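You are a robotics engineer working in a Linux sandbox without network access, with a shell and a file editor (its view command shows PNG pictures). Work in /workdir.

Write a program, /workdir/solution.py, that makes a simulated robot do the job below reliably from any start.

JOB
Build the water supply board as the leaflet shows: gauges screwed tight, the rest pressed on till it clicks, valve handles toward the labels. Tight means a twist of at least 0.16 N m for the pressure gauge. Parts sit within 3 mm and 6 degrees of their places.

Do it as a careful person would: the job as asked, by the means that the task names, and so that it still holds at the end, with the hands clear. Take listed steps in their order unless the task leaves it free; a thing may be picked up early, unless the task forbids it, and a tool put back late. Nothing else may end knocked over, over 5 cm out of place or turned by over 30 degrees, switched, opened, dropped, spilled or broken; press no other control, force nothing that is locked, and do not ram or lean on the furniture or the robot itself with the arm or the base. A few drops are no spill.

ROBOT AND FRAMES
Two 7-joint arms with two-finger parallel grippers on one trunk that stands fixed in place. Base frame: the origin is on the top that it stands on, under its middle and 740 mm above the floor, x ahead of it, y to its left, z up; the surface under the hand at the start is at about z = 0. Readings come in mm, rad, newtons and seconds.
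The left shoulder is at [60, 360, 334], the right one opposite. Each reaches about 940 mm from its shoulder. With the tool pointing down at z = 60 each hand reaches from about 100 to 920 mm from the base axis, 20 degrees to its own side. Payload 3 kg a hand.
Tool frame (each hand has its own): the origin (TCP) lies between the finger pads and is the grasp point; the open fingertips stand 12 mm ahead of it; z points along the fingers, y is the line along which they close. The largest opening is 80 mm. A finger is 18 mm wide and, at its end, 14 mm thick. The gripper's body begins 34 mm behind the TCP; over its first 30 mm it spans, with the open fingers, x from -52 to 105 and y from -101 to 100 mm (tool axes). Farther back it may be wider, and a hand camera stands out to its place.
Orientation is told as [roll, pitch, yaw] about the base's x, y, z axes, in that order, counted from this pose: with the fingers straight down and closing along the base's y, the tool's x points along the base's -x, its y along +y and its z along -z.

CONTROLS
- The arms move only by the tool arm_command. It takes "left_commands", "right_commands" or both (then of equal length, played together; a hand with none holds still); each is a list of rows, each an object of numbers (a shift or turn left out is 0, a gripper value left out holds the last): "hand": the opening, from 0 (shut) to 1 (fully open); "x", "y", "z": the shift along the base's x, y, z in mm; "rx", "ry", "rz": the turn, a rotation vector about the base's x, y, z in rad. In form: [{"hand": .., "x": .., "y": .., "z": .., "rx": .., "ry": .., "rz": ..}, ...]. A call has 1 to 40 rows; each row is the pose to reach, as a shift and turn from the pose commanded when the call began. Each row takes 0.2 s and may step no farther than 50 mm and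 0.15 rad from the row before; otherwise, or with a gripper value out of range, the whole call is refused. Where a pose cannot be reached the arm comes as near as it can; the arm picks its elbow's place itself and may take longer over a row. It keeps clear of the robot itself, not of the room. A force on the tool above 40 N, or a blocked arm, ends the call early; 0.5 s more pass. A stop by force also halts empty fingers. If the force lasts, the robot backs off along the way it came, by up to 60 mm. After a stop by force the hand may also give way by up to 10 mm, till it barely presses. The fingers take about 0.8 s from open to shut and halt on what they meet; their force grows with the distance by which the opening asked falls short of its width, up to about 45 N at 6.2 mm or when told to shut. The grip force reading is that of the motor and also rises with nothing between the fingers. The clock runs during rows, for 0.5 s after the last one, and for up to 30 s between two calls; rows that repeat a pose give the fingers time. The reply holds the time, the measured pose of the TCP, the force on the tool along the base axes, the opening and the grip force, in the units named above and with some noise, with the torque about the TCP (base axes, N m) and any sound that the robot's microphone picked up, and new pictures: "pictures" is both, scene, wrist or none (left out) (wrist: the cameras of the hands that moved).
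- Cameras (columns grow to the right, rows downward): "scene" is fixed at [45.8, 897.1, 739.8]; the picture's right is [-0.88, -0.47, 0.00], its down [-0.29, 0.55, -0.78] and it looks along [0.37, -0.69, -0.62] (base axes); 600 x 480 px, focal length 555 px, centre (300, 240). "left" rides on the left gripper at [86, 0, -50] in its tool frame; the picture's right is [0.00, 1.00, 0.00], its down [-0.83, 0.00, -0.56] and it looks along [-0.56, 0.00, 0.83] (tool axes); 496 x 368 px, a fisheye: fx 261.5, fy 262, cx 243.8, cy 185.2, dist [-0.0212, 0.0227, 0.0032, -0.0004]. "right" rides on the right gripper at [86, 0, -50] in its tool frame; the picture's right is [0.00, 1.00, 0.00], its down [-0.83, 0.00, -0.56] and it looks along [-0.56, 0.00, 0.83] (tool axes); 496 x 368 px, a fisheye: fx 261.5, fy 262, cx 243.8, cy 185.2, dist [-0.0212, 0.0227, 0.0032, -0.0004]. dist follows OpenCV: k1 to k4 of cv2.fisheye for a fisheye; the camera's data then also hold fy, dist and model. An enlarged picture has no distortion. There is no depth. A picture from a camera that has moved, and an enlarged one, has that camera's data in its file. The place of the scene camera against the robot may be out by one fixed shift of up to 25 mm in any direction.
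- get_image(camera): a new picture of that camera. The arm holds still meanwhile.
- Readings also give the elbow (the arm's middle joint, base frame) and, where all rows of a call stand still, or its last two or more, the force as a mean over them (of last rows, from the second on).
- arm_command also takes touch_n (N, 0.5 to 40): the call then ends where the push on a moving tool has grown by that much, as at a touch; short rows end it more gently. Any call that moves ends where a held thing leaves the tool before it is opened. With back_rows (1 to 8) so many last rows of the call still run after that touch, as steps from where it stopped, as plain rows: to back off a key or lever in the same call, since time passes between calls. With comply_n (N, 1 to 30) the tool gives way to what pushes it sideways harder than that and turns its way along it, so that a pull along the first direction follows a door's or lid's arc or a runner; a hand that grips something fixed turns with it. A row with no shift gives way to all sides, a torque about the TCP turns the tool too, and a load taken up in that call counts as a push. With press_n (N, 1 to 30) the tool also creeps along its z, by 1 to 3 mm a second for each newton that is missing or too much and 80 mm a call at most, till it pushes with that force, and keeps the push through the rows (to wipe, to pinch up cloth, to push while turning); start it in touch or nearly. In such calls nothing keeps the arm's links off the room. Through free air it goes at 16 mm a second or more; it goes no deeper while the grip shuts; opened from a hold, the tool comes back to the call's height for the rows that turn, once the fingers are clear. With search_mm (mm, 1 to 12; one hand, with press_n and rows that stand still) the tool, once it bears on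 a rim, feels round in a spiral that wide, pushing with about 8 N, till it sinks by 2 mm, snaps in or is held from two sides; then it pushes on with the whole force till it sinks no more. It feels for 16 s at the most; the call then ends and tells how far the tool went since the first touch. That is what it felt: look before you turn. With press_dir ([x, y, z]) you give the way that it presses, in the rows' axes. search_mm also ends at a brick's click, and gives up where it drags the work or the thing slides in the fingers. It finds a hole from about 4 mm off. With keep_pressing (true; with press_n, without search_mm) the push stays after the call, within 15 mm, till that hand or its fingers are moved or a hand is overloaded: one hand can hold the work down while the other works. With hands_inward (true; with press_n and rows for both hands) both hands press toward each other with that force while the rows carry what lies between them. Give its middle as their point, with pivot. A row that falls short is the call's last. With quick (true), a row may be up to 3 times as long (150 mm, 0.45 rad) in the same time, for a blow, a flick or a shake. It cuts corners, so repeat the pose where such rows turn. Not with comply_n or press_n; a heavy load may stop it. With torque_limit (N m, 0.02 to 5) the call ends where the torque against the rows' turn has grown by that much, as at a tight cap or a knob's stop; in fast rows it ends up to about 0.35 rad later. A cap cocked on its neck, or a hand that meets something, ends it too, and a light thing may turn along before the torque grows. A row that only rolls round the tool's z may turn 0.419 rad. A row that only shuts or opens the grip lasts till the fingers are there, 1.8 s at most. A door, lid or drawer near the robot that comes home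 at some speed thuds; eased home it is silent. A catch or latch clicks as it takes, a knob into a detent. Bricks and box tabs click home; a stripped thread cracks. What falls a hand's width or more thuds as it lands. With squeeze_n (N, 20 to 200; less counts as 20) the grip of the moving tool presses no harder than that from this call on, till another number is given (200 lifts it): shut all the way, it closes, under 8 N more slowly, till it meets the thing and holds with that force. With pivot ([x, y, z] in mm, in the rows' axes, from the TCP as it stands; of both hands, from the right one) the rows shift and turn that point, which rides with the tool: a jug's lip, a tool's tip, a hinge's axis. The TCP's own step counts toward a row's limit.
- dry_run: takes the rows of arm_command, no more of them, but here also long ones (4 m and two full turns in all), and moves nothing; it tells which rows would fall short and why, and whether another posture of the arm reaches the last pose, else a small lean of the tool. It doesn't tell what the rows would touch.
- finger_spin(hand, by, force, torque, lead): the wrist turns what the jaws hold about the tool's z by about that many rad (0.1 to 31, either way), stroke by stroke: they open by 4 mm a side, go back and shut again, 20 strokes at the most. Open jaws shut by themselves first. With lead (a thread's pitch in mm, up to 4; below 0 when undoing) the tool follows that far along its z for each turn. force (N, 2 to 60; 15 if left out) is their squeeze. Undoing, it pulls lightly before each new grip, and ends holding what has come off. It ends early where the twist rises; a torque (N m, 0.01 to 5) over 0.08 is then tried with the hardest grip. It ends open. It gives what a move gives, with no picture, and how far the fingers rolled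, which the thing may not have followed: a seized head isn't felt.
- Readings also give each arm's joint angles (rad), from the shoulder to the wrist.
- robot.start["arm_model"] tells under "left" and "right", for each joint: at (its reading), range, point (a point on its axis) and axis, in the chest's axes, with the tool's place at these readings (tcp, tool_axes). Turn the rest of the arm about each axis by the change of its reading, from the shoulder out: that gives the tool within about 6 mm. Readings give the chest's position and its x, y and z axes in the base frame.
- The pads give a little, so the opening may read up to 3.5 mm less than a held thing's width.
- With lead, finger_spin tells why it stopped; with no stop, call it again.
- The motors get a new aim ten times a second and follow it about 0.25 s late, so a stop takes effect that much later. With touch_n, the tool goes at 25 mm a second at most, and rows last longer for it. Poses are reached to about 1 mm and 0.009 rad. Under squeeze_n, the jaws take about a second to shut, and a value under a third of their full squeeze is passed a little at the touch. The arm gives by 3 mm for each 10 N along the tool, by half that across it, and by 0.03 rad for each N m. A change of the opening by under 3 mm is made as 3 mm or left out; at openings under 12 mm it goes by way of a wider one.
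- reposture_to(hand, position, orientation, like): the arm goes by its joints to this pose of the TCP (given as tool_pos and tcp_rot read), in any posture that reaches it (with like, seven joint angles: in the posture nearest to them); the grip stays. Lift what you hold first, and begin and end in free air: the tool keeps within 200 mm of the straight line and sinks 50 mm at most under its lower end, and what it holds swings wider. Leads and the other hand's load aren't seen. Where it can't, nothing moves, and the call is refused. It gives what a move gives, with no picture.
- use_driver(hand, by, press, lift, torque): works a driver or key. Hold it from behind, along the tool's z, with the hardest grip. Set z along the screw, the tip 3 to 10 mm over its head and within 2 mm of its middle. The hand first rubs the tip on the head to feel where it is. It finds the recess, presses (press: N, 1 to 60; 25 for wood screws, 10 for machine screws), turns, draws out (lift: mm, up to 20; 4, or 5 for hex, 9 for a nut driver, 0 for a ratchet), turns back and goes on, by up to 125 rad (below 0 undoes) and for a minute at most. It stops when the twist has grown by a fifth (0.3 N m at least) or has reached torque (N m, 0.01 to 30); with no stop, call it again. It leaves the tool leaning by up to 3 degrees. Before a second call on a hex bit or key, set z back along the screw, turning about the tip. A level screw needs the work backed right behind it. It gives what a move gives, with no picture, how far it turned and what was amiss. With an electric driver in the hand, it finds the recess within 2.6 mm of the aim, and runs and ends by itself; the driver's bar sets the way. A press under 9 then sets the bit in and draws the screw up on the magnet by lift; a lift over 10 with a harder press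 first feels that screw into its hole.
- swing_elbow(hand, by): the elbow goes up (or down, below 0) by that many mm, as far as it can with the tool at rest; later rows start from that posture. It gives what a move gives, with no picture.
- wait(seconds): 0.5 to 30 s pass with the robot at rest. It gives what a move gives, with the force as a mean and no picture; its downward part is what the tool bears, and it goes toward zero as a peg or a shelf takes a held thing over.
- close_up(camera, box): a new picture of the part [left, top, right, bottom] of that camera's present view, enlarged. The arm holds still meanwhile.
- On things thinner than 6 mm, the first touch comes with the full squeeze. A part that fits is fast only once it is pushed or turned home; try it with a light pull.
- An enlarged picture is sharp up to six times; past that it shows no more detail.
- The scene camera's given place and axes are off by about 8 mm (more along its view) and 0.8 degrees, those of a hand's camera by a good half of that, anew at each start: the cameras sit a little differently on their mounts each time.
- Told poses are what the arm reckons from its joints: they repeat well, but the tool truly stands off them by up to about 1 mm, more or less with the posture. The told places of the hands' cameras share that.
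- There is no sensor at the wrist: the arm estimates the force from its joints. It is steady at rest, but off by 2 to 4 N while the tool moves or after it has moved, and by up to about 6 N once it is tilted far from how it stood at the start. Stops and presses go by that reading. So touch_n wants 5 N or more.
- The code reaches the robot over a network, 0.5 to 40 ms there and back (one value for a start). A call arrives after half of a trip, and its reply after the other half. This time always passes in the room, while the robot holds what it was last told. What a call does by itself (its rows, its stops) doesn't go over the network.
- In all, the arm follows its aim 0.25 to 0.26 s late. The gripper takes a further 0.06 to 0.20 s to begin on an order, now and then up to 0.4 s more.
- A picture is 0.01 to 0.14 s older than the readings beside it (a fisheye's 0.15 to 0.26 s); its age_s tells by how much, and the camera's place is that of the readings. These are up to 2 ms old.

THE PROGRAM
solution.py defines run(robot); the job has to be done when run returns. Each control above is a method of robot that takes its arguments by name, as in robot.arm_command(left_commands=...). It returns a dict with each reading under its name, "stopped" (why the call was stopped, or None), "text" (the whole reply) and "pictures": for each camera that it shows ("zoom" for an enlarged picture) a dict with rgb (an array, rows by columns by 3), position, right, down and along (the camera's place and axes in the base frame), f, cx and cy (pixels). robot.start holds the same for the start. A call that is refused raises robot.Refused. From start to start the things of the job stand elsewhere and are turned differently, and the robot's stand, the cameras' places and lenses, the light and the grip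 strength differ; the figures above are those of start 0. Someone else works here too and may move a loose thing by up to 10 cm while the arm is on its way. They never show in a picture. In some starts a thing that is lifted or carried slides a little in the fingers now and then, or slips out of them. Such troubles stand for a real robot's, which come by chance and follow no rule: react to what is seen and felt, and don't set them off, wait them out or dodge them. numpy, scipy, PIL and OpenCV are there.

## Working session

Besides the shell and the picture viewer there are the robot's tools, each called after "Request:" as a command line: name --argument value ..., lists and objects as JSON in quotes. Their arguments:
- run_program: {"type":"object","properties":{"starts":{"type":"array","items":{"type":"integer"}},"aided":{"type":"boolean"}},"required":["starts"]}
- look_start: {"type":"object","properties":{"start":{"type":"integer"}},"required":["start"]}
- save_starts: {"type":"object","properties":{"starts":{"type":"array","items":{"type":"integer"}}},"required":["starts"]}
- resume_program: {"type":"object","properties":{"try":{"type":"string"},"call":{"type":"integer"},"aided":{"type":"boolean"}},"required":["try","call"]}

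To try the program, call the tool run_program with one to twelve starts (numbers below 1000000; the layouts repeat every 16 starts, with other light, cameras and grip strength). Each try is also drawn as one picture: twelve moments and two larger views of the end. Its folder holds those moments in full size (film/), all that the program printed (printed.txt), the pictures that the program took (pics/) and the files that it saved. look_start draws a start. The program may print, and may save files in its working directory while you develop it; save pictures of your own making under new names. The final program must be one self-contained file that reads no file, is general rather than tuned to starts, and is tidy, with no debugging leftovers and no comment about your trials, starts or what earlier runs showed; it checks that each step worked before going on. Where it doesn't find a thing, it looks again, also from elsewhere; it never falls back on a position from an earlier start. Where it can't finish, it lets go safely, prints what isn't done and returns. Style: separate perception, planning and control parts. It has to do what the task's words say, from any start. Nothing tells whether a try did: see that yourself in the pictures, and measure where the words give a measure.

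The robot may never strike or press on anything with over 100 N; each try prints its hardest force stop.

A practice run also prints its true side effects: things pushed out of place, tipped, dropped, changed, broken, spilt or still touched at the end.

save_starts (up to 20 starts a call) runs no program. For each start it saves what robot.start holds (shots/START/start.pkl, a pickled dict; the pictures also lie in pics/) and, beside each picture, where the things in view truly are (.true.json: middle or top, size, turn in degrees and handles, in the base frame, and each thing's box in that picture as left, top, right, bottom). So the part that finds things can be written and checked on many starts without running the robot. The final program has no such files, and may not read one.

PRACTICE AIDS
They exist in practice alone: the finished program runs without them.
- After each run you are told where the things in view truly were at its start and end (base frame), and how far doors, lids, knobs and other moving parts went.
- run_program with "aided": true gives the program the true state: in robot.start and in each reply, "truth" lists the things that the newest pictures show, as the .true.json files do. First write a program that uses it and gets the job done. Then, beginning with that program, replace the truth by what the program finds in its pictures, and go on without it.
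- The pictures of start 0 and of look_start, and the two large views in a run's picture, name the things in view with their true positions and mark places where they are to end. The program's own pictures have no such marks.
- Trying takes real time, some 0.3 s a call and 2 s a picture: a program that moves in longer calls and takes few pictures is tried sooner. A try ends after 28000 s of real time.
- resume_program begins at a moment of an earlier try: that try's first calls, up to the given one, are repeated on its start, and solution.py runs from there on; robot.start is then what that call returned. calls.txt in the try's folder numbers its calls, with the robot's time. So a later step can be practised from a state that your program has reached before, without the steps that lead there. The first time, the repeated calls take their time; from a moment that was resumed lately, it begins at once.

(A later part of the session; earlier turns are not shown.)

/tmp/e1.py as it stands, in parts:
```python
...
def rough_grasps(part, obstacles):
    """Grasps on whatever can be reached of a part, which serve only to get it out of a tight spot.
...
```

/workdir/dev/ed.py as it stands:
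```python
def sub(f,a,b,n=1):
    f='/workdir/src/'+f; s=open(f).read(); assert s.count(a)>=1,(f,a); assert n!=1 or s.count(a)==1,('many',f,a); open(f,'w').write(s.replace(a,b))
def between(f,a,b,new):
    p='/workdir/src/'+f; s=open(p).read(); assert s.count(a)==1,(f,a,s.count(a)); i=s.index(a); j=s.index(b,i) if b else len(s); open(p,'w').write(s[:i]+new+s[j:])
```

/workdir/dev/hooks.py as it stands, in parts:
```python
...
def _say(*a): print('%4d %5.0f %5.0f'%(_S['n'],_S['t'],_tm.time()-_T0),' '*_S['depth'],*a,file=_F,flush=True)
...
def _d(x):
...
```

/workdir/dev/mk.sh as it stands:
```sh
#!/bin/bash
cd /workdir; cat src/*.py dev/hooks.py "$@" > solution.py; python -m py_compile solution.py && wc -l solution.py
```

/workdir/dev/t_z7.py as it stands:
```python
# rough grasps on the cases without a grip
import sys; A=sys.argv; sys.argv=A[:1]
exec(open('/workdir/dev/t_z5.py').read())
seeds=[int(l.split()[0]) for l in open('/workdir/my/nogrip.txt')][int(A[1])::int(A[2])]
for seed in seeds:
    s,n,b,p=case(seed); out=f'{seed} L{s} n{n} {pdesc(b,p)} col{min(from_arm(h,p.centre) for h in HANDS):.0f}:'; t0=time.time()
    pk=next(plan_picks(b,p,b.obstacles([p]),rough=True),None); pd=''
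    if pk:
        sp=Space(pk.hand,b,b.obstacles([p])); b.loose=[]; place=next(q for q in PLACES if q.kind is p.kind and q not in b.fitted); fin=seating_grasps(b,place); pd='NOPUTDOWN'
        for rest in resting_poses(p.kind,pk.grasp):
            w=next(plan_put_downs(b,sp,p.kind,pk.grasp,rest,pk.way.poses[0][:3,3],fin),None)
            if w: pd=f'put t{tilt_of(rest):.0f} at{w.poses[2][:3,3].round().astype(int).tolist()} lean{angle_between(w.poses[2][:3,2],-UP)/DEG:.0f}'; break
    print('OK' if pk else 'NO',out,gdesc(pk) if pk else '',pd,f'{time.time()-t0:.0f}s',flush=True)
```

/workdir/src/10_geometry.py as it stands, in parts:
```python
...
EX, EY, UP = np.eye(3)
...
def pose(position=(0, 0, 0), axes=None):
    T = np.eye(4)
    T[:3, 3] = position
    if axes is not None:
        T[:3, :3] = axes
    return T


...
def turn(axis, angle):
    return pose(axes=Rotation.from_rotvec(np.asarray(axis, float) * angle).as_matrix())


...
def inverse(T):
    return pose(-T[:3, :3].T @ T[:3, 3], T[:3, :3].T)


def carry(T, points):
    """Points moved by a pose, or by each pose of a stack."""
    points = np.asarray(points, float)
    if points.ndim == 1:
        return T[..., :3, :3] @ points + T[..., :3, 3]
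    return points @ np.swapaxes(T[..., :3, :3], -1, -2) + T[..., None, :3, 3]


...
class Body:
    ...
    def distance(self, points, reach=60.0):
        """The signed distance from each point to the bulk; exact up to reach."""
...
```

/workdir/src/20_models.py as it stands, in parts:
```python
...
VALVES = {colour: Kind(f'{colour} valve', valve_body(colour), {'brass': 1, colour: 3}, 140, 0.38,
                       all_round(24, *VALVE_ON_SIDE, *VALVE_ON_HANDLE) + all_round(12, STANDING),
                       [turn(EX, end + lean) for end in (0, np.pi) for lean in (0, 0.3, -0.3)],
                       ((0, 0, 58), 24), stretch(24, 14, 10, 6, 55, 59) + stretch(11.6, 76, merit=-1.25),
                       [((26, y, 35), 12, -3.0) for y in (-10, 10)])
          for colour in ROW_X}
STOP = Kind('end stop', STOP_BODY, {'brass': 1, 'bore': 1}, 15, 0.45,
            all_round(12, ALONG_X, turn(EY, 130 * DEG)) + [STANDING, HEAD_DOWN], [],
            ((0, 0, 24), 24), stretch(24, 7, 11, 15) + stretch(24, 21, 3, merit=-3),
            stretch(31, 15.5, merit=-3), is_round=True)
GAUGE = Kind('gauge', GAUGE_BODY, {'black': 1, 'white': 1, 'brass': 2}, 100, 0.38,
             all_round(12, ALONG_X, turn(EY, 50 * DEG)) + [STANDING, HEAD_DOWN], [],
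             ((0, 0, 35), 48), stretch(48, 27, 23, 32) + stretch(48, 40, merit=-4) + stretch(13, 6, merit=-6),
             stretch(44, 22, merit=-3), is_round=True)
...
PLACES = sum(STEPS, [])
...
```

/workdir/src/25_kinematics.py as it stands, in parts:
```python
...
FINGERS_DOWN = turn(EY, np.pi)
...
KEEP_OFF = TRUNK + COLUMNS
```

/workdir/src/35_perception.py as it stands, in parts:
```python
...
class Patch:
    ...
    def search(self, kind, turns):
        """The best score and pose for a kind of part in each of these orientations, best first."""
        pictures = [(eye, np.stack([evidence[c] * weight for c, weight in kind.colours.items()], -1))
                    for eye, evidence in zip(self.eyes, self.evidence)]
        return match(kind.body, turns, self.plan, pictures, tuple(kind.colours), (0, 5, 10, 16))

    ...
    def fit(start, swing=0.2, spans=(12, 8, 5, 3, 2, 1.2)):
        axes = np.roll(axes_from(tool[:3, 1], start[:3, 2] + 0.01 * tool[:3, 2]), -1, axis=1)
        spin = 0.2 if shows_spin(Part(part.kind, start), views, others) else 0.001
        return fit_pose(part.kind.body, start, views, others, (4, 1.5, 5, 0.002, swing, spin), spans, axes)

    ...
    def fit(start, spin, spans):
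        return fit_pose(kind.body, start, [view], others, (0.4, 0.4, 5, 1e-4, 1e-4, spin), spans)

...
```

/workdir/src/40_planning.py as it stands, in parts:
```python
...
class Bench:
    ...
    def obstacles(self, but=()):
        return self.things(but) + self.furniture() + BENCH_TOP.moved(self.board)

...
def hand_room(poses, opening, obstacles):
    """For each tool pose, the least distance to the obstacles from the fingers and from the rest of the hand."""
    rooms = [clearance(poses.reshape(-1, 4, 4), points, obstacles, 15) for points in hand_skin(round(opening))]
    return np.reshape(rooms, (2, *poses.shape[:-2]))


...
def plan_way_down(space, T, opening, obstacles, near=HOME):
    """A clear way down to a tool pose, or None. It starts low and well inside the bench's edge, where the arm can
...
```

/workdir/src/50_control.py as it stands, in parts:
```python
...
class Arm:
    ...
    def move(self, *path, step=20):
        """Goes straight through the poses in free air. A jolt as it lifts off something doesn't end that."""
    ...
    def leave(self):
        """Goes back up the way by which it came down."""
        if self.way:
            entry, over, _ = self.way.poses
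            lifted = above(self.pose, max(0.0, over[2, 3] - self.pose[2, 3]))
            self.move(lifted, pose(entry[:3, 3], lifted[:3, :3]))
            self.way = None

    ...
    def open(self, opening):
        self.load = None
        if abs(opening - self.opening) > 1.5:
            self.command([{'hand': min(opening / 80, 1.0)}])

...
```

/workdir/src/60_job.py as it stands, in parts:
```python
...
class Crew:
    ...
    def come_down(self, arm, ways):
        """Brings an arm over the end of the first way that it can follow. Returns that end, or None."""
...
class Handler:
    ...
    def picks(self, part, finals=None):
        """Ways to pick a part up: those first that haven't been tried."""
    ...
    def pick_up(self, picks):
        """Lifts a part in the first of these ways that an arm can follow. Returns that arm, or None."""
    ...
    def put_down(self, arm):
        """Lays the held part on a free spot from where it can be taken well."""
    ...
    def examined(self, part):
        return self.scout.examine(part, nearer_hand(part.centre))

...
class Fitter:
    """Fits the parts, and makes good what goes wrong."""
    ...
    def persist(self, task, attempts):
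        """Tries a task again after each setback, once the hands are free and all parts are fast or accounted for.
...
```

```bash
cd /workdir; export OMP_NUM_THREADS=1 OPENBLAS_NUM_THREADS=1; sed -i "s#'/workdir/src/\([0-9]\)#'\1#g" /tmp/e1.py; python /tmp/e1.py; diff -r src my/src_v12 | grep -c '^[<>]'; awk 'length>120{print FILENAME": "FNR}' src/*; 
(timeout 550 python dev/t_z7.py 0 2 > my/za.txt 2>&1 &  timeout 550 python dev/t_z7.py 1 2 > my/zb.txt 2>&1; wait); cat my/za.txt my/zb.txt | sort | grep -v "^NO.*col1[01][0-9]:\|^NO.*col[0-9][0-9]:" | cut -c1-170; cat my/za.txt my/zb.txt | grep -c ^OK;  cat my/za.txt my/zb.txt | wc -l
```

```text
82
NO 1 L3 n7 blue valve at[164, -69, 15] t94 yaw18 col472:   4s
NO 1012 L8 n5 end stop at[182, -5, 12] t90 yaw42 col553:   1s
NO 1033 L5 n10 red valve at[4, 57, 34] t94 yaw113 col344:   2s
NO 1035 L1 n5 end stop at[189, -9, 17] t130 yaw-118 col521:   1s
NO 1093 L15 n9 blue valve at[-28, 20, 41] t58 yaw104 col405:   2s
NO 1173 L1 n8 blue valve at[181, 131, 20] t122 yaw76 col561:   1s
NO 120 L2 n10 red valve at[4, -96, 34] t94 yaw-112 col249:   2s
NO 1214 L2 n11 red valve at[-208, 111, 19] t122 yaw-125 col317:   3s
NO 1232 L2 n11 red valve at[163, 39, 23] t58 yaw49 col455:   2s
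NO 1268 L15 n11 red valve at[-161, -221, 15] t94 yaw130 col138:   2s
NO 1418 L5 n7 blue valve at[2, 34, 34] t94 yaw121 col356:   2s
NO 1494 L3 n8 blue valve at[-16, 73, 37] t122 yaw90 col414:   2s
NO 1580 L1 n7 blue valve at[167, 4, 24] t58 yaw94 col509:   1s
NO 172 L2 n3 gauge at[-292, -81, 19] t50 yaw28 col144:   1s
NO 330 L5 n11 red valve at[-146, 269, 19] t122 yaw78 col125:   1s
NO 387 L2 n5 end stop at[169, 18, 12] t90 yaw-76 col448:   2s
NO 444 L8 n10 red valve at[-93, 64, 41] t58 yaw-91 col307:   2s
NO 447 L3 n8 blue valve at[21, 140, 33] t94 yaw66 col436:   2s
NO 506 L5 n5 end stop at[-94, 124, 31] t90 yaw-33 col225:   2s
NO 541 L2 n9 blue valve at[-20, 119, 42] t58 yaw119 col382:   2s
NO 584 L2 n11 red valve at[-93, 22, 37] t122 yaw79 col260:   2s
NO 590 L5 n9 blue valve at[-178, 179, 23] t58 yaw35 col125:   1s
NO 79 L0 n11 red valve at[-13, 90, 37] t122 yaw-68 col376:   2s
NO 87 L5 n7 blue valve at[2, 2, 34] t94 yaw-22 col378:   2s
OK 1014 L5 n6 gauge at[172, 112, 19] t50 yaw54 col468: l side w52+12 at[-7, 3, 33] tilt39 m7.0 e[-90, 0, 40] put t90 at[409, -227, 31] lean6 1s
OK 1022 L15 n2 end stop at[142, -91, 16] t130 yaw-2 col464: l side w24+12 at[-12, 0, 18] tilt27 m5.1 e[0, 0, 40] put t180 at[596, 376, 13] lean23 1s
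OK 1024 L5 n5 end stop at[172, -60, 12] t90 yaw156 col548: r side w24+12 at[-16, 1, 25] tilt30 m0.9 e[0, 0, 40] put t90 at[419, -236, 28] lean26 2s
OK 1104 L4 n2 end stop at[-240, 341, 17] t130 yaw164 col128: r side w38+12 at[0, 4, 13] tilt28 m6.4 e[90, 0, 40] put t163 at[408, -435, 19] lean25 2s
OK 1110 L8 n6 gauge at[-297, 195, 19] t50 yaw-159 col123: r side w42+12 at[-5, 16, 34] tilt34 m2.7 e[120, -120, 45] put t90 at[416, -273, 38] lean29 2s
OK 112 L1 n3 gauge at[163, -181, 20] t50 yaw59 col439: r side w54+12 at[-1, 3, 28] tilt19 m8.6 e[0, 0, 40] put t90 at[415, -437, 25] lean26 2s
OK 1149 L4 n7 blue valve at[163, -135, 19] t122 yaw-95 col448: l side w66+12 at[-11, 1, 30] tilt21 m-2.1 e[0, 0, 40] put t122 at[593, 313, 39] lean21 2s
OK 1159 L3 n10 red valve at[145, 35, 19] t122 yaw89 col506: r side w64+12 at[-4, 13, 30] tilt26 m2.0 e[0, 0, 40] put t122 at[400, -429, 34] lean26 3s
OK 1163 L8 n4 end stop at[-25, 153, 30] t90 yaw-6 col294: l side w22+12 at[-15, 4, 18] tilt30 m0.5 e[64, -64, 40] put t90 at[407, -286, 28] lean22 2s
OK 1176 L3 n10 red valve at[-296, 37, 19] t122 yaw-142 col292: r side w64+12 at[-1, 3, 32] tilt34 m5.4 e[90, 0, 40] put t122 at[414, -438, 31] lean34 4s
OK 1211 L15 n6 gauge at[-192, 344, 19] t50 yaw-159 col106: r side w26+12 at[-17, 22, 34] tilt42 m-2.6 e[170, 0, 45] put t90 at[415, -375, 51] lean10 2s
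OK 1215 L1 n2 end stop at[-142, 22, 17] t130 yaw70 col307: l side w38+12 at[0, 0, 16] tilt4 m11.5 e[0, 0, 40] put t106 at[141, 7, 14] lean24 2s
OK 1234 L4 n11 red valve at[-153, -137, 16] t94 yaw47 col165: l side w44+12 at[14, 7, 26] tilt16 m1.9 e[0, 90, 40] put t94 at[602, 321, 24] lean16 3s
OK 1255 L5 n2 end stop at[-259, 141, 16] t130 yaw-98 col124: r side w24+12 at[-10, 1, 22] tilt30 m5.6 e[170, 0, 45] put t90 at[403, -238, 23] lean10 1s
OK 1261 L15 n5 end stop at[-152, -352, 16] t130 yaw57 col126: r side w38+12 at[-6, -7, 11] tilt48 m3.7 e[64, 64, 40] put t96 at[412, -391, 23] lean26 1s
OK 1275 L2 n2 end stop at[239, 256, 16] t130 yaw-174 col527: r side w38+12 at[-8, -3, 10] tilt45 m6.3 e[-90, 0, 40] put t97 at[406, -538, 21] lean26 1s
OK 129 L5 n5 end stop at[-191, 353, 16] t130 yaw-149 col118: l side w24+12 at[-7, -3, 0] tilt52 m3.4 e[90, 0, 40] put t180 at[408, -231, 31] lean9 1s
OK 1294 L1 n2 end stop at[174, -70, 13] t90 yaw-1 col481: l side w22+12 at[-15, 2, 13] tilt37 m2.1 e[0, 0, 40] put t90 at[141, 10, 26] lean34 5s
OK 1305 L5 n11 red valve at[-174, 192, 15] t94 yaw172 col121: r side w22+12 at[5, -11, 2] tilt9 m-3.9 e[0, -90, 40] put t94 at[443, -253, 28] lean9 3s
OK 1317 L5 n7 blue valve at[-189, 347, 19] t122 yaw-20 col115: l side w24+12 at[-11, 8, 51] tilt41 m-1.4 e[90, 0, 40] put t122 at[388, -240, 28] lean41 2s
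OK 1381 L2 n9 blue valve at[-98, 120, 42] t58 yaw-62 col347: r side w24+7 at[-14, 1, 29] tilt26 m-0.4 e[0, 90, 65] put t58 at[424, -537, 36] lean26 5s
OK 1384 L4 n5 end stop at[159, -73, 17] t130 yaw-157 col465: l side w28+12 at[-6, -1, 6] tilt32 m5.1 e[0, 0, 40] put t90 at[597, 323, 18] lean12 2s
OK 139 L3 n6 gauge at[-259, 342, 19] t50 yaw-31 col125: r side w52+12 at[4, -5, 35] tilt30 m6.1 e[90, 0, 40] put t8 at[406, -433, 36] lean31 2s
OK 1399 L8 n7 blue valve at[175, -92, 15] t94 yaw-38 col544: l side w42+12 at[9, 15, 34] tilt33 m2.5 e[0, 0, 40] put t94 at[413, -283, 31] lean33 3s
OK 1402 L1 n6 gauge at[-161, -288, 20] t50 yaw-145 col113: r side w30+12 at[-10, 25, 33] tilt48 m1.3 e[170, 0, 45] put t90 at[424, -433, 48] lean13 2s
OK 1421 L1 n11 red valve at[-165, -145, 16] t94 yaw73 col153: l side w58+12 at[12, -13, 54] tilt22 m4.4 e[0, 90, 40] put t94 at[603, 327, 27] lean22 3s
OK 1459 L2 n7 blue valve at[-134, -116, 39] t0 yaw0 col124: l side w38+12 at[23, 0, 48] tilt20 m3.5 e[0, 90, 40] put t0 at[547, 280, 48] lean20 1s
OK 1464 L2 n4 end stop at[-297, 57, 16] t130 yaw146 col273: r side w38+12 at[-2, -2, 15] tilt10 m11.0 e[-64, -64, 65] put t132 at[405, -529, 18] lean0 2s
OK 1501 L4 n3 gauge at[224, -253, 20] t50 yaw-35 col492: r side w54+12 at[3, -1, 31] tilt50 m6.9 e[-90, 0, 40] put t0 at[408, -435, 31] lean31 2s
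OK 1509 L0 n3 gauge at[-196, -264, 18] t50 yaw-62 col118: l side w28+12 at[-9, 21, 36] tilt42 m1.5 e[64, 64, 40] put t90 at[351, -300, 47] lean29 1s
OK 1513 L4 n5 end stop at[-217, 349, 17] t130 yaw156 col128: r side w32+12 at[-1, 2, 9] tilt28 m5.2 e[90, 0, 40] put t174 at[409, -436, 23] lean25 2s
OK 1521 L3 n6 gauge at[-299, 344, 19] t50 yaw-136 col126: l side w40+12 at[1, 22, 33] tilt47 m0.5 e[120, -120, 45] put t90 at[650, 358, 42] lean30 2s
OK 1540 L2 n6 gauge at[-111, -202, 38] t50 yaw68 col109: r side w28+12 at[-12, -23, 34] tilt50 m-0.4 e[170, 0, 45] put t90 at[404, -545, 48] lean11 2s
OK 155 L0 n5 end stop at[-182, 278, 11] t90 yaw172 col124: r side w20+12 at[-16, 6, 12] tilt35 m0.0 e[64, 64, 40] put t90 at[413, -338, 30] lean25 2s
OK 1558 L3 n4 end stop at[-198, -157, 15] t0 yaw0 col121: l side w24+12 at[-7, -7, 29] tilt33 m4.5 e[90, 0, 65] put t0 at[638, 370, 29] lean33 1s
OK 1572 L1 n5 end stop at[150, 28, 17] t130 yaw70 col507: l side w26+12 at[-13, -3, 4] tilt22 m1.4 e[0, 0, 40] put t173 at[583, 307, 29] lean28 2s
OK 1577 L1 n2 end stop at[137, -1, 17] t130 yaw59 col480: r side w38+12 at[-3, -2, 15] tilt3 m7.0 e[0, 0, 40] put t105 at[409, -435, 17] lean23 1s
OK 1583 L15 n4 end stop at[161, -127, 16] t130 yaw-80 col466: l side w36+12 at[-2, -4, 10] tilt28 m4.9 e[0, 0, 40] put t162 at[594, 365, 24] lean27 1s
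OK 1587 L15 n9 blue valve at[-282, 278, 23] t58 yaw-173 col137: l side w34+12 at[-7, 6, 51] tilt52 m3.9 e[170, 0, 45] put t58 at[137, 184, 43] lean52 8s
OK 1591 L4 n3 gauge at[-177, -305, 24] t90 yaw27 col104: r side w28+12 at[-7, -24, 34] tilt51 m2.1 e[90, 0, 40] put t90 at[423, -433, 46] lean15 2s
OK 1599 L3 n11 red valve at[105, 56, 33] t94 yaw113 col487: r side w58+12 at[13, 11, 53] tilt33 m2.5 e[0, -90, 40] put t94 at[404, -424, 26] lean33 4s
OK 168 L3 n4 end stop at[152, 78, 16] t130 yaw44 col537: r side w38+12 at[-8, -1, 12] tilt30 m6.1 e[0, 0, 40] put t108 at[409, -432, 21] lean27 2s
OK 198 L3 n9 blue valve at[-270, -374, 39] t0 yaw0 col120: r side w38+12 at[31, 1, 39] tilt47 m5.3 e[64, -64, 40] put t0 at[183, 72, 39] lean47 20s
OK 207 L0 n4 end stop at[171, -163, 16] t130 yaw113 col481: l side w38+12 at[-7, 0, 10] tilt35 m6.6 e[0, 0, 40] put t90 at[363, -286, 19] lean23 1s
OK 252 L15 n7 blue valve at[158, -158, 19] t122 yaw-98 col453: l side w52+12 at[0, -8, 21] tilt29 m2.9 e[0, 0, 40] put t122 at[602, 356, 35] lean29 3s
OK 263 L15 n5 end stop at[-222, -178, 16] t130 yaw-32 col136: r side w38+12 at[-2, 1, 14] tilt48 m8.3 e[64, 64, 40] put t104 at[410, -386, 17] lean21 2s
OK 29 L4 n2 end stop at[-151, -282, 13] t90 yaw-27 col120: r side w24+12 at[-14, 4, 28] tilt43 m2.3 e[90, 0, 40] put t90 at[421, -442, 26] lean42 2s
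OK 326 L1 n2 end stop at[174, -129, 13] t90 yaw52 col461: r side w34+12 at[-18, 1, 16] tilt36 m3.9 e[0, 0, 40] put t90 at[400, -432, 27] lean10 2s
OK 352 L2 n4 end stop at[-133, 168, 16] t130 yaw-61 col357: r side w38+12 at[-2, 0, 15] tilt8 m9.6 e[64, 64, 40] put t133 at[404, -531, 18] lean0 1s
OK 376 L2 n6 gauge at[-189, -310, 24] t90 yaw-111 col109: r side w26+12 at[-8, 24, 34] tilt43 m1.0 e[64, -64, 40] put t90 at[423, -535, 45] lean18 2s
OK 38 L1 n6 gauge at[168, -3, 20] t50 yaw-166 col506: r side w54+12 at[2, -1, 35] tilt2 m4.6 e[0, 0, 40] put t82 at[419, -444, 23] lean31 3s
OK 382 L0 n4 end stop at[172, 15, 11] t90 yaw130 col563: l side w36+12 at[-16, 2, 16] tilt33 m3.3 e[0, 0, 40] put t90 at[367, -287, 28] lean12 2s
OK 435 L8 n9 blue valve at[-183, -345, 19] t122 yaw71 col106: l side w20+12 at[-13, -1, 63] tilt33 m-2.7 e[170, 0, 45] put t116 at[419, -258, 29] lean26 3s
OK 442 L5 n6 gauge at[-139, 153, 19] t50 yaw-134 col172: r side w52+12 at[-2, 0, 35] tilt15 m7.2 e[64, 64, 40] put t7 at[410, -238, 36] lean29 2s
OK 451 L8 n6 gauge at[-201, -295, 19] t50 yaw169 col130: l side w54+12 at[-5, -6, 32] tilt32 m5.5 e[90, 0, 40] put t90 at[400, -290, 32] lean21 1s
OK 486 L2 n10 red valve at[-299, -72, 19] t122 yaw25 col155: r side w52+12 at[0, 9, 20] tilt39 m2.4 e[-90, 0, 40] put t122 at[419, -529, 36] lean39 4s
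OK 546 L2 n9 blue valve at[-12, 158, 34] t94 yaw-130 col413: r side w16+12 at[26, -19, 26] tilt25 m-0.5 e[64, 64, 40] put t94 at[423, -530, 39] lean25 2s
OK 560 L15 n6 gauge at[-2, 71, 37] t50 yaw-127 col437: l side w52+12 at[-3, 0, 36] tilt17 m4.9 e[0, 0, 40] put t90 at[603, 358, 28] lean33 2s
OK 579 L4 n4 end stop at[135, -65, 13] t90 yaw-138 col447: r side w38+12 at[-8, -1, 16] tilt7 m3.9 e[0, 0, 40] put t90 at[407, -438, 20] lean7 2s
59
104
```

```bash
cd /workdir; export OMP_NUM_THREADS=1 OPENBLAS_NUM_THREADS=1; python - <<'EOF'
exec(open('/workdir/dev/ed.py').read())
sub('40_planning.py','''merit=merits[k], rough=True)
            for k in order[:300]]''','''merit=merits[k], rough=True)
            for k in np.flatnonzero(room > 2)]''')
EOF
(timeout 550 python dev/t_z7.py 0 2 > my/za.txt 2>&1 &  timeout 550 python dev/t_z7.py 1 2 > my/zb.txt 2>&1; wait); cat my/za.txt my/zb.txt | sort | grep -v "^NO.*col1[01][0-9]:\|^NO.*col[0-9][0-9]:" | grep "^NO\|NOPUT\|rror" | cut -c1-170; cat my/za.txt my/zb.txt | grep -c ^OK;  cat my/za.txt my/zb.txt | wc -l; ls dev; cat dev/hooks.py
```

```text
NO 1 L3 n7 blue valve at[164, -69, 15] t94 yaw18 col472:   4s
NO 1012 L8 n5 end stop at[182, -5, 12] t90 yaw42 col553:   1s
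NO 1033 L5 n10 red valve at[4, 57, 34] t94 yaw113 col344:   2s
NO 1035 L1 n5 end stop at[189, -9, 17] t130 yaw-118 col521:   1s
NO 1093 L15 n9 blue valve at[-28, 20, 41] t58 yaw104 col405:   2s
NO 1173 L1 n8 blue valve at[181, 131, 20] t122 yaw76 col561:   1s
NO 120 L2 n10 red valve at[4, -96, 34] t94 yaw-112 col249:   2s
NO 1214 L2 n11 red valve at[-208, 111, 19] t122 yaw-125 col317:   4s
NO 1232 L2 n11 red valve at[163, 39, 23] t58 yaw49 col455:   2s
NO 1268 L15 n11 red valve at[-161, -221, 15] t94 yaw130 col138:   2s
NO 1418 L5 n7 blue valve at[2, 34, 34] t94 yaw121 col356:   2s
NO 1494 L3 n8 blue valve at[-16, 73, 37] t122 yaw90 col414:   2s
NO 1580 L1 n7 blue valve at[167, 4, 24] t58 yaw94 col509:   1s
NO 172 L2 n3 gauge at[-292, -81, 19] t50 yaw28 col144:   1s
NO 330 L5 n11 red valve at[-146, 269, 19] t122 yaw78 col125:   1s
NO 387 L2 n5 end stop at[169, 18, 12] t90 yaw-76 col448:   2s
NO 444 L8 n10 red valve at[-93, 64, 41] t58 yaw-91 col307:   2s
NO 447 L3 n8 blue valve at[21, 140, 33] t94 yaw66 col436:   2s
NO 506 L5 n5 end stop at[-94, 124, 31] t90 yaw-33 col225:   3s
NO 541 L2 n9 blue valve at[-20, 119, 42] t58 yaw119 col382:   2s
NO 584 L2 n11 red valve at[-93, 22, 37] t122 yaw79 col260:   2s
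NO 590 L5 n9 blue valve at[-178, 179, 23] t58 yaw35 col125:   1s
NO 79 L0 n11 red valve at[-13, 90, 37] t122 yaw-68 col376:   2s
NO 87 L5 n7 blue valve at[2, 2, 34] t94 yaw-22 col378:   2s
59
104
cal_off.py
cases.py
data.py
ed.py
held.py
hooks.py
inject.py
inject2.py
j2.sh
jb.py
k1.py
lg.py
lib.py
mk.sh
odd.py
prof.py
r1.py
r2.py
sheet.py
slips.py
sumj.sh
sv.py
synth.py
t_b1.py
t_b2.py
t_b3.py
t_b4.py
t_b5.py
t_b6.py
t_b7.py
t_c1.py
t_c10.py
t_c11.py
t_c12.py
t_c2.py
t_c3.py
t_c4.py
t_c5.py
t_c6.py
t_c7.py
t_c8.py
t_c9.py
t_cal.py
t_d1.py
t_f1.py
t_g1.py
t_g10.py
t_g2.py
t_g3.py
t_g4.py
t_g5.py
t_g6.py
t_g7.py
t_g8.py
t_g9.py
t_h1.py
t_h2.py
t_h3.py
t_h4.py
t_j1.py
t_j2.py
t_j3.py
t_j4.py
t_j5.py
t_j6.py
t_j7.py
t_k.py
t_k1.py
t_k2.py
t_k3.py
t_k4.py
t_k5.py
t_k6.py
t_k7.py
t_l1.py
t_m1.py
t_p1.py
t_p10.py
t_p11.py
t_p2.py
t_p3.py
t_p4.py
t_p5.py
t_p6.py
t_p7.py
t_p8.py
t_p9.py
t_q1.py
t_q10.py
t_q11.py
t_q2.py
t_q3.py
t_q4.py
t_q5.py
t_q6.py
t_q7.py
t_q8.py
t_q9.py
t_r1.py
t_r2.py
t_s.py
t_u1.py
t_u10.py
t_u11.py
t_u2.py
t_u3.py
t_u4.py
t_u5.py
t_u6.py
t_u7.py
t_u8.py
t_u9.py
t_w1.py
t_w2.py
t_w3.py
t_w4.py
t_w5.py
t_w6.py
t_w7.py
t_w8.py
t_x1.py
t_x10.py
t_x2.py
t_x3.py
t_x4.py
t_x5.py
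t_x6.py
t_x7.py
t_x8.py
t_x9.py
t_y1.py
t_y2.py
t_y3.py
t_z1.py
t_z2.py
t_z3.py
t_z4.py
t_z5.py
t_z6.py
t_z7.py
t_z8.py
v1.py
v2.py
v3.py
x1.py
x10.py
x11.py
x12.py
x13.py
x2.py
x20.py
x3.py
x4.py
x5.py
x6.py
x7.py
x8.py
x9.py
x_base.py
x_kin.py
x_view.py
xk.py


# ---- development hooks ----
import pickle as _pk, time as _tm, functools as _ft, traceback as _tb
np.set_printoptions(precision=1,suppress=True,linewidth=200)
_LOG=[]; _CALLS=[]; _FITS=[]; _T0=_tm.time(); _S={'t':0,'n':0,'truth':None,'depth':0}
_F=open('log.txt','w')
_KINDS={'hot ball valve':VALVES['red'],'cold ball valve':VALVES['blue'],'brass end stop':STOP,'pressure gauge':GAUGE,'hot water header':HEADERS['red'],'cold water header':HEADERS['blue']}
def _say(*a): print('%4d %5.0f %5.0f'%(_S['n'],_S['t'],_tm.time()-_T0),' '*_S['depth'],*a,file=_F,flush=True)
_print=print
def print(*a,**k):
    if 'file' not in k: _say('PRINT',*a)
    _print(*a,**k)
_call=Rig.call
def _logged(self,control,**a):
    class R:
        Refused=self.robot.Refused
    robot=self.robot
    def f(**a):
        try: r=getattr(robot,control)(**a)
        except robot.Refused as e:
            _CALLS.append((_S['n'],control,a,None)); _say('[refused]',control,str(e)[:200],np.round(a.get('like',[]),2).tolist()); raise
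        _S['n']+=1; _CALLS.append((_S['n'],control,a,{k:v for k,v in r.items() if k not in('pictures','text','truth')}))
        _S['t']=r.get('time_s',_S['t'])
        if control in('get_image','close_up'):
            pic=list(r['pictures'].values())[0]; _S['truth']=r.get('truth')
            _LOG.append(dict(pic=pic,cam=a['camera'],tag=control,n=_S['n'],state={k:v for k,v in {**self.readings,**r}.items() if k.startswith(('left_','right_'))},truth=r.get('truth')))
            pic['index']=len(_LOG)-1
        else:
            odd=[f'{k}: {str(v)[:130]}' for k,v in r.items() if 'short' in k or 'reach' in k or k=='heard' or (k=='stopped' and v)]
            if control=='finger_spin' or 'search_mm' in a: odd.append(' | '.join(l for l in r['text'].split('\n') if not l.startswith(('left_','right_','chest','time')))[:400])
            if odd: _say('[%s]'%control,*odd)
        return r
    setattr(R,control,staticmethod(f)); self.robot=R
    try: return _call(self,control,**a)
    finally: self.robot=robot
Rig.call=_logged
_vinit=View.__init__
def _vi(self,picture,*a,**k):
    _vinit(self,picture,*a,**k); self.index=picture.get('index')
View.__init__=_vi
def _tilt(T): return angle_between(T[:3,2],UP)/DEG
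def _vs_truth(p):
    ts=[t for t in _S['truth'] or [] if _KINDS.get(t['name']) is p.kind]
    if not ts: return ''
    t=min(ts,key=lambda t:np.linalg.norm(p.centre-t['centre']))
    return f"err{p.centre-t['centre']} tilt {_tilt(p.pose):.0f}/{t['tilt']}"+(f" turn {t.get('yaw')}" if p.kind in VALVES.values() and t['tilt']<20 else '')
def _d(x):
    if isinstance(x,Part): return f'<{x.kind.name} {x.centre.round().astype(int).tolist()} t{_tilt(x.pose):.0f}>'
    if isinstance(x,Arm): return x.hand
    if isinstance(x,(Place,Kind)): return x.name
    if isinstance(x,Grasp): return f"{'UP' if x.upright else 'side'} w{x.width:.0f}+{x.spare:.0f} at{x.local[:3,3]} m{x.merit:.1f}"+(' SKEW' if x.skew else '')
    if isinstance(x,np.ndarray): return str(x[:3,3])+f't{min(_tilt(x),180-_tilt(x)):.0f}' if x.shape==(4,4) else str(x) if x.size<8 else ''
    if isinstance(x,(float,np.floating)): return f'{x:.2f}'
    if isinstance(x,tuple): return '('+' '.join(map(_d,x))+')'
    if isinstance(x,list) and x and isinstance(x[0],float): return str(np.array(x))
    if isinstance(x,(str,int,bool,np.bool_)) or x is None: return str(x)
    return ''
def _trace(cls,name,after=None,enter=True):
    f=getattr(cls,name)
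    @_ft.wraps(f)
    def g(self,*a,**k):
        head=' '.join(filter(None,[name,_d(self),*map(_d,a),*[f'{n}={_d(v)}' for n,v in k.items()]]))
        if enter: _say(head)
        _S['depth']+=1
        try: r=f(self,*a,**k)
        except Setback as e:
            _S['depth']-=1
            if not hasattr(e,'told'): e.told=True; _say(head,'!!',e)
            raise
        _S['depth']-=1
        if after or not enter: _say('=' if enter else head+' =',_d(r),after(self,r,*a) if after else '')
        return r
    setattr(cls,name,g)
def _state(arm,*a): return f"at {arm.pose[:3,3]} F{arm.reading('force')} w{arm.opening:.1f}"
for _n in ('take','feel','press','shove','ease','screw','shut','twist','let_go'): _trace(Arm,_n,_state,False)
for _n in ('fetch','pick_up','hand_over','put_down','make_room','clear_board'): _trace(Handler,_n)
for _n in ('fit','set_on','push_home','screw_in','straighten','come_back'): _trace(Fitter,_n)
_trace(Scout,'get_bearings',lambda s,r:f'{s.bench.board[:3,3]} {heading(s.bench.board[:3,0])/DEG:.2f}')
_trace(Scout,'survey',lambda s,r,*a:' '.join(map(_d,s.bench.loose)))
_trace(Scout,'examine',lambda s,r,*a:_vs_truth(r)+f' c{r.certainty:.2f}')
_trace(Scout,'recheck',lambda s,r,arm,p:_vs_truth(p)+' '+_S['fit'],False)
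_trace(Scout,'check_grip',lambda s,r,arm,*a:_d(arm.grasp)+' '+_vs_truth(arm.part)+' '+_S['fit'],False)
_trace(Scout,'sight_seat',lambda s,r,arm,pl:f"off{(r-s.bench.seat(pl))[:3,3]} "+_S['fit'],False)
_trace(Scout,'inspect',lambda s,r,arm,pl:_vs_truth(Part(pl.kind,r[0]))+('' if r[1] is None else ' askew %.1f high %.1f #%d'%(difference(*r)[1][2]/DEG,difference(*r)[0][2],len(_FITS))),False)
_swing=Arm.swing
def _sw(self,a,b):
    r=_swing(self,a,b)
    if not r and _CALLS[-1][3] is not None: _say('swing left its line',self.hand,self.joints,a,b)
    return r
Arm.swing=_sw
_travel=Arm.travel
def _tr(self,space,goal):
    r=_travel(self,space,goal)
    if not r: _say('travel failed',self.hand,self.joints,goal)
    return r
Arm.travel=_tr
_fit_pose=fit_pose
def fit_pose(body,T,views,others,spread,*a,**k):
    import sys
    r=_fit_pose(body,T,views,others,spread,*a,**k); who=sys._getframe(1).f_code.co_name
    who="inspect" if who=="find_seated" else who
    if who in("recheck","find_seat","inspect"): _note(who,body,T,views,others,r)
    return r
_fit_held=fit_held
def fit_held(part,tool,views,others,*a,**k):
    r=_fit_held(part,tool,views,others,*a,**k); _note('held',part.kind.body,part.pose,views,others,r,tool=tool); return r
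def _plain(b): return [(s.colour,s.corners,s.frame,s.half,s.is_round) for s in b.solids]
def _note(who,body,T,views,others,r,**more):
    c=body.centres.mean(0); rot=difference(T,r[0])[1]/DEG
    _S['fit']=f'#{len(_FITS)} s{r[1]:.2f} d{carry(r[0],c)-carry(T,c)} r{rot}'
    _FITS.append(dict(who=who,body=_plain(body),T=T,T1=r[0],score=r[1],others=_plain(others),views=[(v.index,v.calibration.offset.copy(),v.calibration.cast,_plain(v.cover)) for v in views],**more))
_interpret=Scout.interpret
def _int(self,tiles,*a):
    _SURVEYS.append(dict(board=self.bench.board,tiles=[(t.centre,[v.index for v in t.views]) for t in tiles],cal={h:(x.calibration.offset,x.calibration.cast) for h,x in self.crew.arms.items()}))
    return _interpret(self,tiles,*a)
_SURVEYS=[]; Scout.interpret=_int
_fit=Fitter.fit
def _snap(self,place):
    b=self.bench
    _SNAPS.append(dict(n=_S['n'],place=PLACES.index(place),board=b.board,peg=_plain(b.pegboard),loose=[(p.kind.name,p.pose) for p in b.loose],fitted={PLACES.index(k):p.pose for k,p in b.fitted.items()},done=[PLACES.index(p) for p in self.done],cal={h:(x.calibration.offset,x.calibration.cast) for h,x in self.crew.arms.items()}))
    _pk.dump(_SNAPS,open('snaps.pkl','wb'))
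    return _fit(self,place)
_SNAPS=[]; Fitter.fit=_snap
_run=run
def run(robot):
    try: _run(robot)
    except Exception: _say(_tb.format_exc()); raise
    finally:
        for e in _LOG: e['pic']=dict(e['pic'],rgb=cv2.imencode('.png',np.ascontiguousarray(e['pic']['rgb']))[1])
        _pk.dump(dict(log=_LOG,calls=_CALLS,fits=_FITS,surveys=_SURVEYS),open('job.pkl','wb'))
_trace(Scout,'review',lambda s,r,*a:' '.join(p.name for p in r))
_trace(Arm,'glide',_state,False)
_trace(Fitter,'refasten')
_press=Arm.press
def _pr(self,*a,**k):
    _press(self,*a,**k); _say('   q',np.round(self.joints,2).tolist(),'lock %.2f'%locking(self.joints))
Arm.press=_pr
```

```bash
cd /workdir; export OMP_NUM_THREADS=1 OPENBLAS_NUM_THREADS=1; cat > dev/inject3.py <<'EOF'

# practice only: parts are let go in tight spots, then taken out by rough grasps alone
_cg=candidate_grasps; _S['only']=False
def candidate_grasps(part,obstacles,rough):
    if _S['only'] is part.kind and part in _S['bench'].loose:
        if rough: yield rough_grasps(part,obstacles)
    else: yield from _cg(part,obstacles,rough)
def _build(self):
    b,h,crew=self.bench,self.handler,self.crew; _S['bench']=b
    self.persist(self.scout.search,2)
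    for place in PLACES[:2]: self.persist(lambda: self.fit(place),4)
    r=np.random.default_rng(int(abs(b.board[0,3]*1000+b.board[1,3]*7777))); stuck=[]
    for k in range(7):
        kind=[GAUGE,STOP,VALVES['red'],GAUGE,STOP,VALVES['blue'],STOP][k]; st={}
        def lay():
            parts=[p for p in b.loose if p.kind is kind and any(h.picks(p))]
            if not parts: return
            part=h.examined(parts[r.integers(len(parts))]); arm=h.pick_up(h.picks(part))
            if not arm: return
            space=crew.space(arm); obs=b.obstacles()+KEEP_OFF
            def ways():
                for _ in range(400):
                    spot=carry(b.board,(r.uniform(140,170),r.uniform(-170,170),r.uniform(35,70)))
                    T=turn(UP,r.uniform(0,6.3))@turn(EY,r.normal(0,0.3))@turn(EX,r.normal(0,0.2))@FINGERS_DOWN
                    T=pose(spot-carry(T,space.middle))@T
                    if hand_room(T,arm.grasp.opening,obs).min()>4 and obs.distance(carry(T,space.load)).min()>4:
                        w=plan_way_down(space,T,arm.grasp.opening,obs)
                        if w: yield w
            T=crew.come_down(arm,ways())
            if T is None: return
            arm.move(T); st['at']=arm.part.centre; arm.open(arm.grasp.opening); arm.leave()
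        self.persist(lay,2)
        if 'at' not in st: _say('NOT LAID',kind.name); continue
        def rescue():
            self.scout.search(st['at'])
            part=min((p for p in b.loose if p.kind is kind),key=lambda p:np.linalg.norm(p.centre-st['at'])); part=h.examined(part)
            _say('LANDED',_d(part),carry(inverse(b.board),part.centre),'sound' if any(h.picks(part)) else 'NO SOUND GRIP')
            _S['only']=kind; n=len(h.tried)
            try:
                pk=h.picks(part,rough=True); arm=h.pick_up(pk)
            finally: _S['only']=False
            if not arm: _say('NO ROUGH GRIP'); return
            h.put_down(arm); part=h.examined(b.loose[-1]); _say('RESCUED',_d(part))
        self.persist(rescue,3)
Fitter.build=_build
Fitter.finish=lambda self: self.persist(self.crew.rest,2)
EOF
bash dev/mk.sh dev/inject3.py
```

```text
2873 solution.py
```

Request:
run_program --starts '[81,86,92,94]' --aided true

```text
start 81: the program ran to its end; ended at 1989 s after 1378 calls; force stops 0; side effects: none; picture: runs/040_start81/film.png
truly, at the start (base frame, mm): cold water header middle [306.0, -447.0, 32.0], turned 2.0 degrees; hot water header middle [358.0, -379.0, 32.0], turned -5.0 degrees; pressure gauge middle [476.0, 48.0, 22.0], turned -19.0 degrees; pressure gauge middle [179.0, 29.0, 24.0], turned 95.0 degrees; cold ball valve middle [20.0, 190.0, 15.0], turned -143.0 degrees; cold ball valve middle [177.0, 283.0, 15.0], turned 149.0 degrees; cold ball valve middle [471.0, -101.0, 20.0], turned 172.0 degrees; hot ball valve middle [584.0, 221.0, 15.0], turned -8.0 degrees; hot ball valve middle [176.0, 133.0, 15.0], turned 70.0 degrees; brass end stop middle [442.0, 419.0, 12.0], turned 74.0 degrees; brass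 end stop middle [347.0, 171.0, 21.0], turned 39.0 degrees; brass end stop middle [432.0, 226.0, 21.0], turned 178.0 degrees; leaflet middle [635.0, -93.0, 193.0], turned -91.0 degrees; panel schedule middle [991.0, 115.0, 233.0], turned 90.0 degrees; fitting pegboard middle [365.0, 240.0, 10.0], turned -90.0 degrees
truly, at the end (base frame, mm): 
Not done: end stop on stub 2 of the blue header, gauge on the blue header, end stop on stub 2 of the red header, end stop on stub 4 of the red header, gauge on the red header, blue valve on stub 1 of the blue header, blue valve on stub 3 of the blue header, blue valve on stub 4 of the blue header, red valve on stub 1 of the red header, red valve on stub 3 of the red header.

start 86: the program ran to its end; ended at 3051 s after 2142 calls; force stops 1, the hardest at 40 N; side effects: none; picture: runs/040_start86/film.png
truly, at the start (base frame, mm): cold water header middle [223.0, -528.0, 32.0], turned -9.0 degrees; hot water header middle [470.0, -267.0, 32.0], turned -103.0 degrees; pressure gauge middle [398.0, 413.0, 22.0], turned 81.0 degrees; pressure gauge middle [403.0, 118.0, 20.0], turned 179.0 degrees; cold ball valve middle [482.0, 115.0, 15.0], turned -17.0 degrees; cold ball valve middle [490.0, 342.0, 21.0], turned 27.0 degrees; cold ball valve middle [177.0, 128.0, 15.0], turned -25.0 degrees; hot ball valve middle [590.0, 176.0, 15.0], turned -109.0 degrees; hot ball valve middle [250.0, 410.0, 15.0], turned -117.0 degrees; brass end stop middle [137.0, 243.0, 12.0], turned 30.0 degrees; brass end stop middle [335.0, 395.0, 12.0], turned -76.0 degrees; brass end stop middle [602.0, 337.0, 12.0], turned 177.0 degrees; leaflet middle [639.0, -105.0, 193.0], turned -90.0 degrees; fitting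 pegboard middle [365.0, 240.0, 10.0], turned -90.0 degrees; leaflet middle [991.0, -325.0, 233.0], turned 90.0 degrees
truly, at the end (base frame, mm): cold water header middle [274.0, -105.0, 62.0], turned -90.0 degrees; hot water header middle [386.0, -105.0, 62.0], turned -90.0 degrees; pressure gauge middle [537.0, -239.0, 24.0], turned 119.0 degrees; pressure gauge middle [637.0, 318.0, 24.0], turned -115.0 degrees; cold ball valve middle [321.0, -527.0, 15.0], turned -151.0 degrees; cold ball valve middle [490.0, 342.0, 21.0], turned 27.0 degrees; cold ball valve middle [177.0, 128.0, 15.0], turned -25.0 degrees; hot ball valve middle [590.0, 176.0, 15.0], turned -109.0 degrees; hot ball valve middle [546.0, -480.0, 15.0], turned -174.0 degrees; brass end stop middle [141.0, -84.0, 12.0], turned 33.0 degrees; brass end stop middle [552.0, -62.0, 12.0], turned -70.0 degrees; brass end stop middle [141.0, 4.0, 16.0], turned 160.0 degrees
Not done: end stop on stub 2 of the blue header, gauge on the blue header, end stop on stub 2 of the red header, end stop on stub 4 of the red header, gauge on the red header, blue valve on stub 1 of the blue header, blue valve on stub 3 of the blue header, blue valve on stub 4 of the blue header, red valve on stub 1 of the red header, red valve on stub 3 of the red header.

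start 92: the program ran to its end; ended at 3059 s after 2121 calls; force stops 0; side effects: none; picture: runs/040_start92/film.png
truly, at the start (base frame, mm): cold water header middle [446.0, -316.0, 32.0], turned 155.0 degrees; hot water header middle [254.0, -173.0, 32.0], turned -178.0 degrees; pressure gauge middle [83.0, 508.0, 22.0], turned 41.0 degrees; pressure gauge middle [311.0, 618.0, 22.0], turned -178.0 degrees; cold ball valve middle [426.0, 453.0, 24.0], turned -27.0 degrees; cold ball valve middle [651.0, 489.0, 15.0], turned 62.0 degrees; cold ball valve middle [464.0, 98.0, 22.0], turned -35.0 degrees; hot ball valve middle [488.0, 316.0, 15.0], turned -29.0 degrees; hot ball valve middle [359.0, 332.0, 26.0], turned 14.0 degrees; brass end stop middle [392.0, 598.0, 12.0], turned -85.0 degrees; brass end stop middle [534.0, 560.0, 12.0], turned -150.0 degrees; brass end stop middle [340.0, 466.0, 21.0], turned 9.0 degrees; leaflet middle [639.0, 95.0, 193.0], turned -90.0 degrees; fitting pegboard middle [365.0, 440.0, 10.0], turned -90.0 degrees
truly, at the end (base frame, mm): cold water header middle [274.0, 95.0, 62.0], turned -90.0 degrees; hot water header middle [386.0, 95.0, 62.0], turned -90.0 degrees; pressure gauge middle [406.0, -273.0, 24.0], turned 109.0 degrees; pressure gauge middle [311.0, 618.0, 22.0], turned -178.0 degrees; cold ball valve middle [315.0, -190.0, 15.0], turned -25.0 degrees; cold ball valve middle [651.0, 489.0, 15.0], turned 62.0 degrees; cold ball valve middle [464.0, 98.0, 22.0], turned -35.0 degrees; hot ball valve middle [521.0, 32.0, 15.0], turned -32.0 degrees; hot ball valve middle [359.0, 332.0, 26.0], turned 14.0 degrees; brass end stop middle [541.0, -283.0, 47.0], turned 157.0 degrees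; brass end stop middle [534.0, 560.0, 12.0], turned -150.0 degrees; brass end stop middle [543.0, -283.0, 16.0], turned -110.0 degrees
Setback: the end stop slipped out of the left hand.
Setback: the end stop is no longer where it was.
Not done: end stop on stub 2 of the blue header, gauge on the blue header, end stop on stub 2 of the red header, end stop on stub 4 of the red header, gauge on the red header, blue valve on stub 1 of the blue header, blue valve on stub 3 of the blue header, blue valve on stub 4 of the blue header, red valve on stub 1 of the red header, red valve on stub 3 of the red header.

start 94: the program ran to its end; ended at 1871 s after 1262 calls; force stops 1, the hardest at 40 N; side effects: none; picture: runs/040_start94/film.png
truly, at the start (base frame, mm): cold water header middle [457.0, -470.0, 32.0], turned 14.0 degrees; hot water header middle [455.0, -359.0, 32.0], turned -2.0 degrees; pressure gauge middle [588.0, 162.0, 22.0], turned 174.0 degrees; pressure gauge middle [305.0, 419.0, 22.0], turned -167.0 degrees; cold ball valve middle [330.0, 216.0, 29.0], turned -31.0 degrees; cold ball valve middle [10.0, 191.0, 15.0], turned 167.0 degrees; cold ball valve middle [318.0, 130.0, 20.0], turned -112.0 degrees; hot ball valve middle [306.0, 300.0, 24.0], turned 29.0 degrees; brass end stop middle [106.0, 107.0, 12.0], turned -133.0 degrees; brass end stop middle [517.0, 63.0, 12.0], turned -95.0 degrees; brass end stop middle [481.0, 224.0, 21.0], turned 18.0 degrees; leaflet middle [639.0, -105.0, 193.0], turned -90.0 degrees; fitting pegboard middle [365.0, 240.0, 10.0], turned -90.0 degrees
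truly, at the end (base frame, mm): 
Setback: the blue valve slipped out of the right hand.
Not done: end stop on stub 2 of the blue header, gauge on the blue header, end stop on stub 2 of the red header, end stop on stub 4 of the red header, gauge on the red header, blue valve on stub 1 of the blue header, blue valve on stub 3 of the blue header, blue valve on stub 4 of the blue header, red valve on stub 1 of the red header, red valve on stub 3 of the red header.
```

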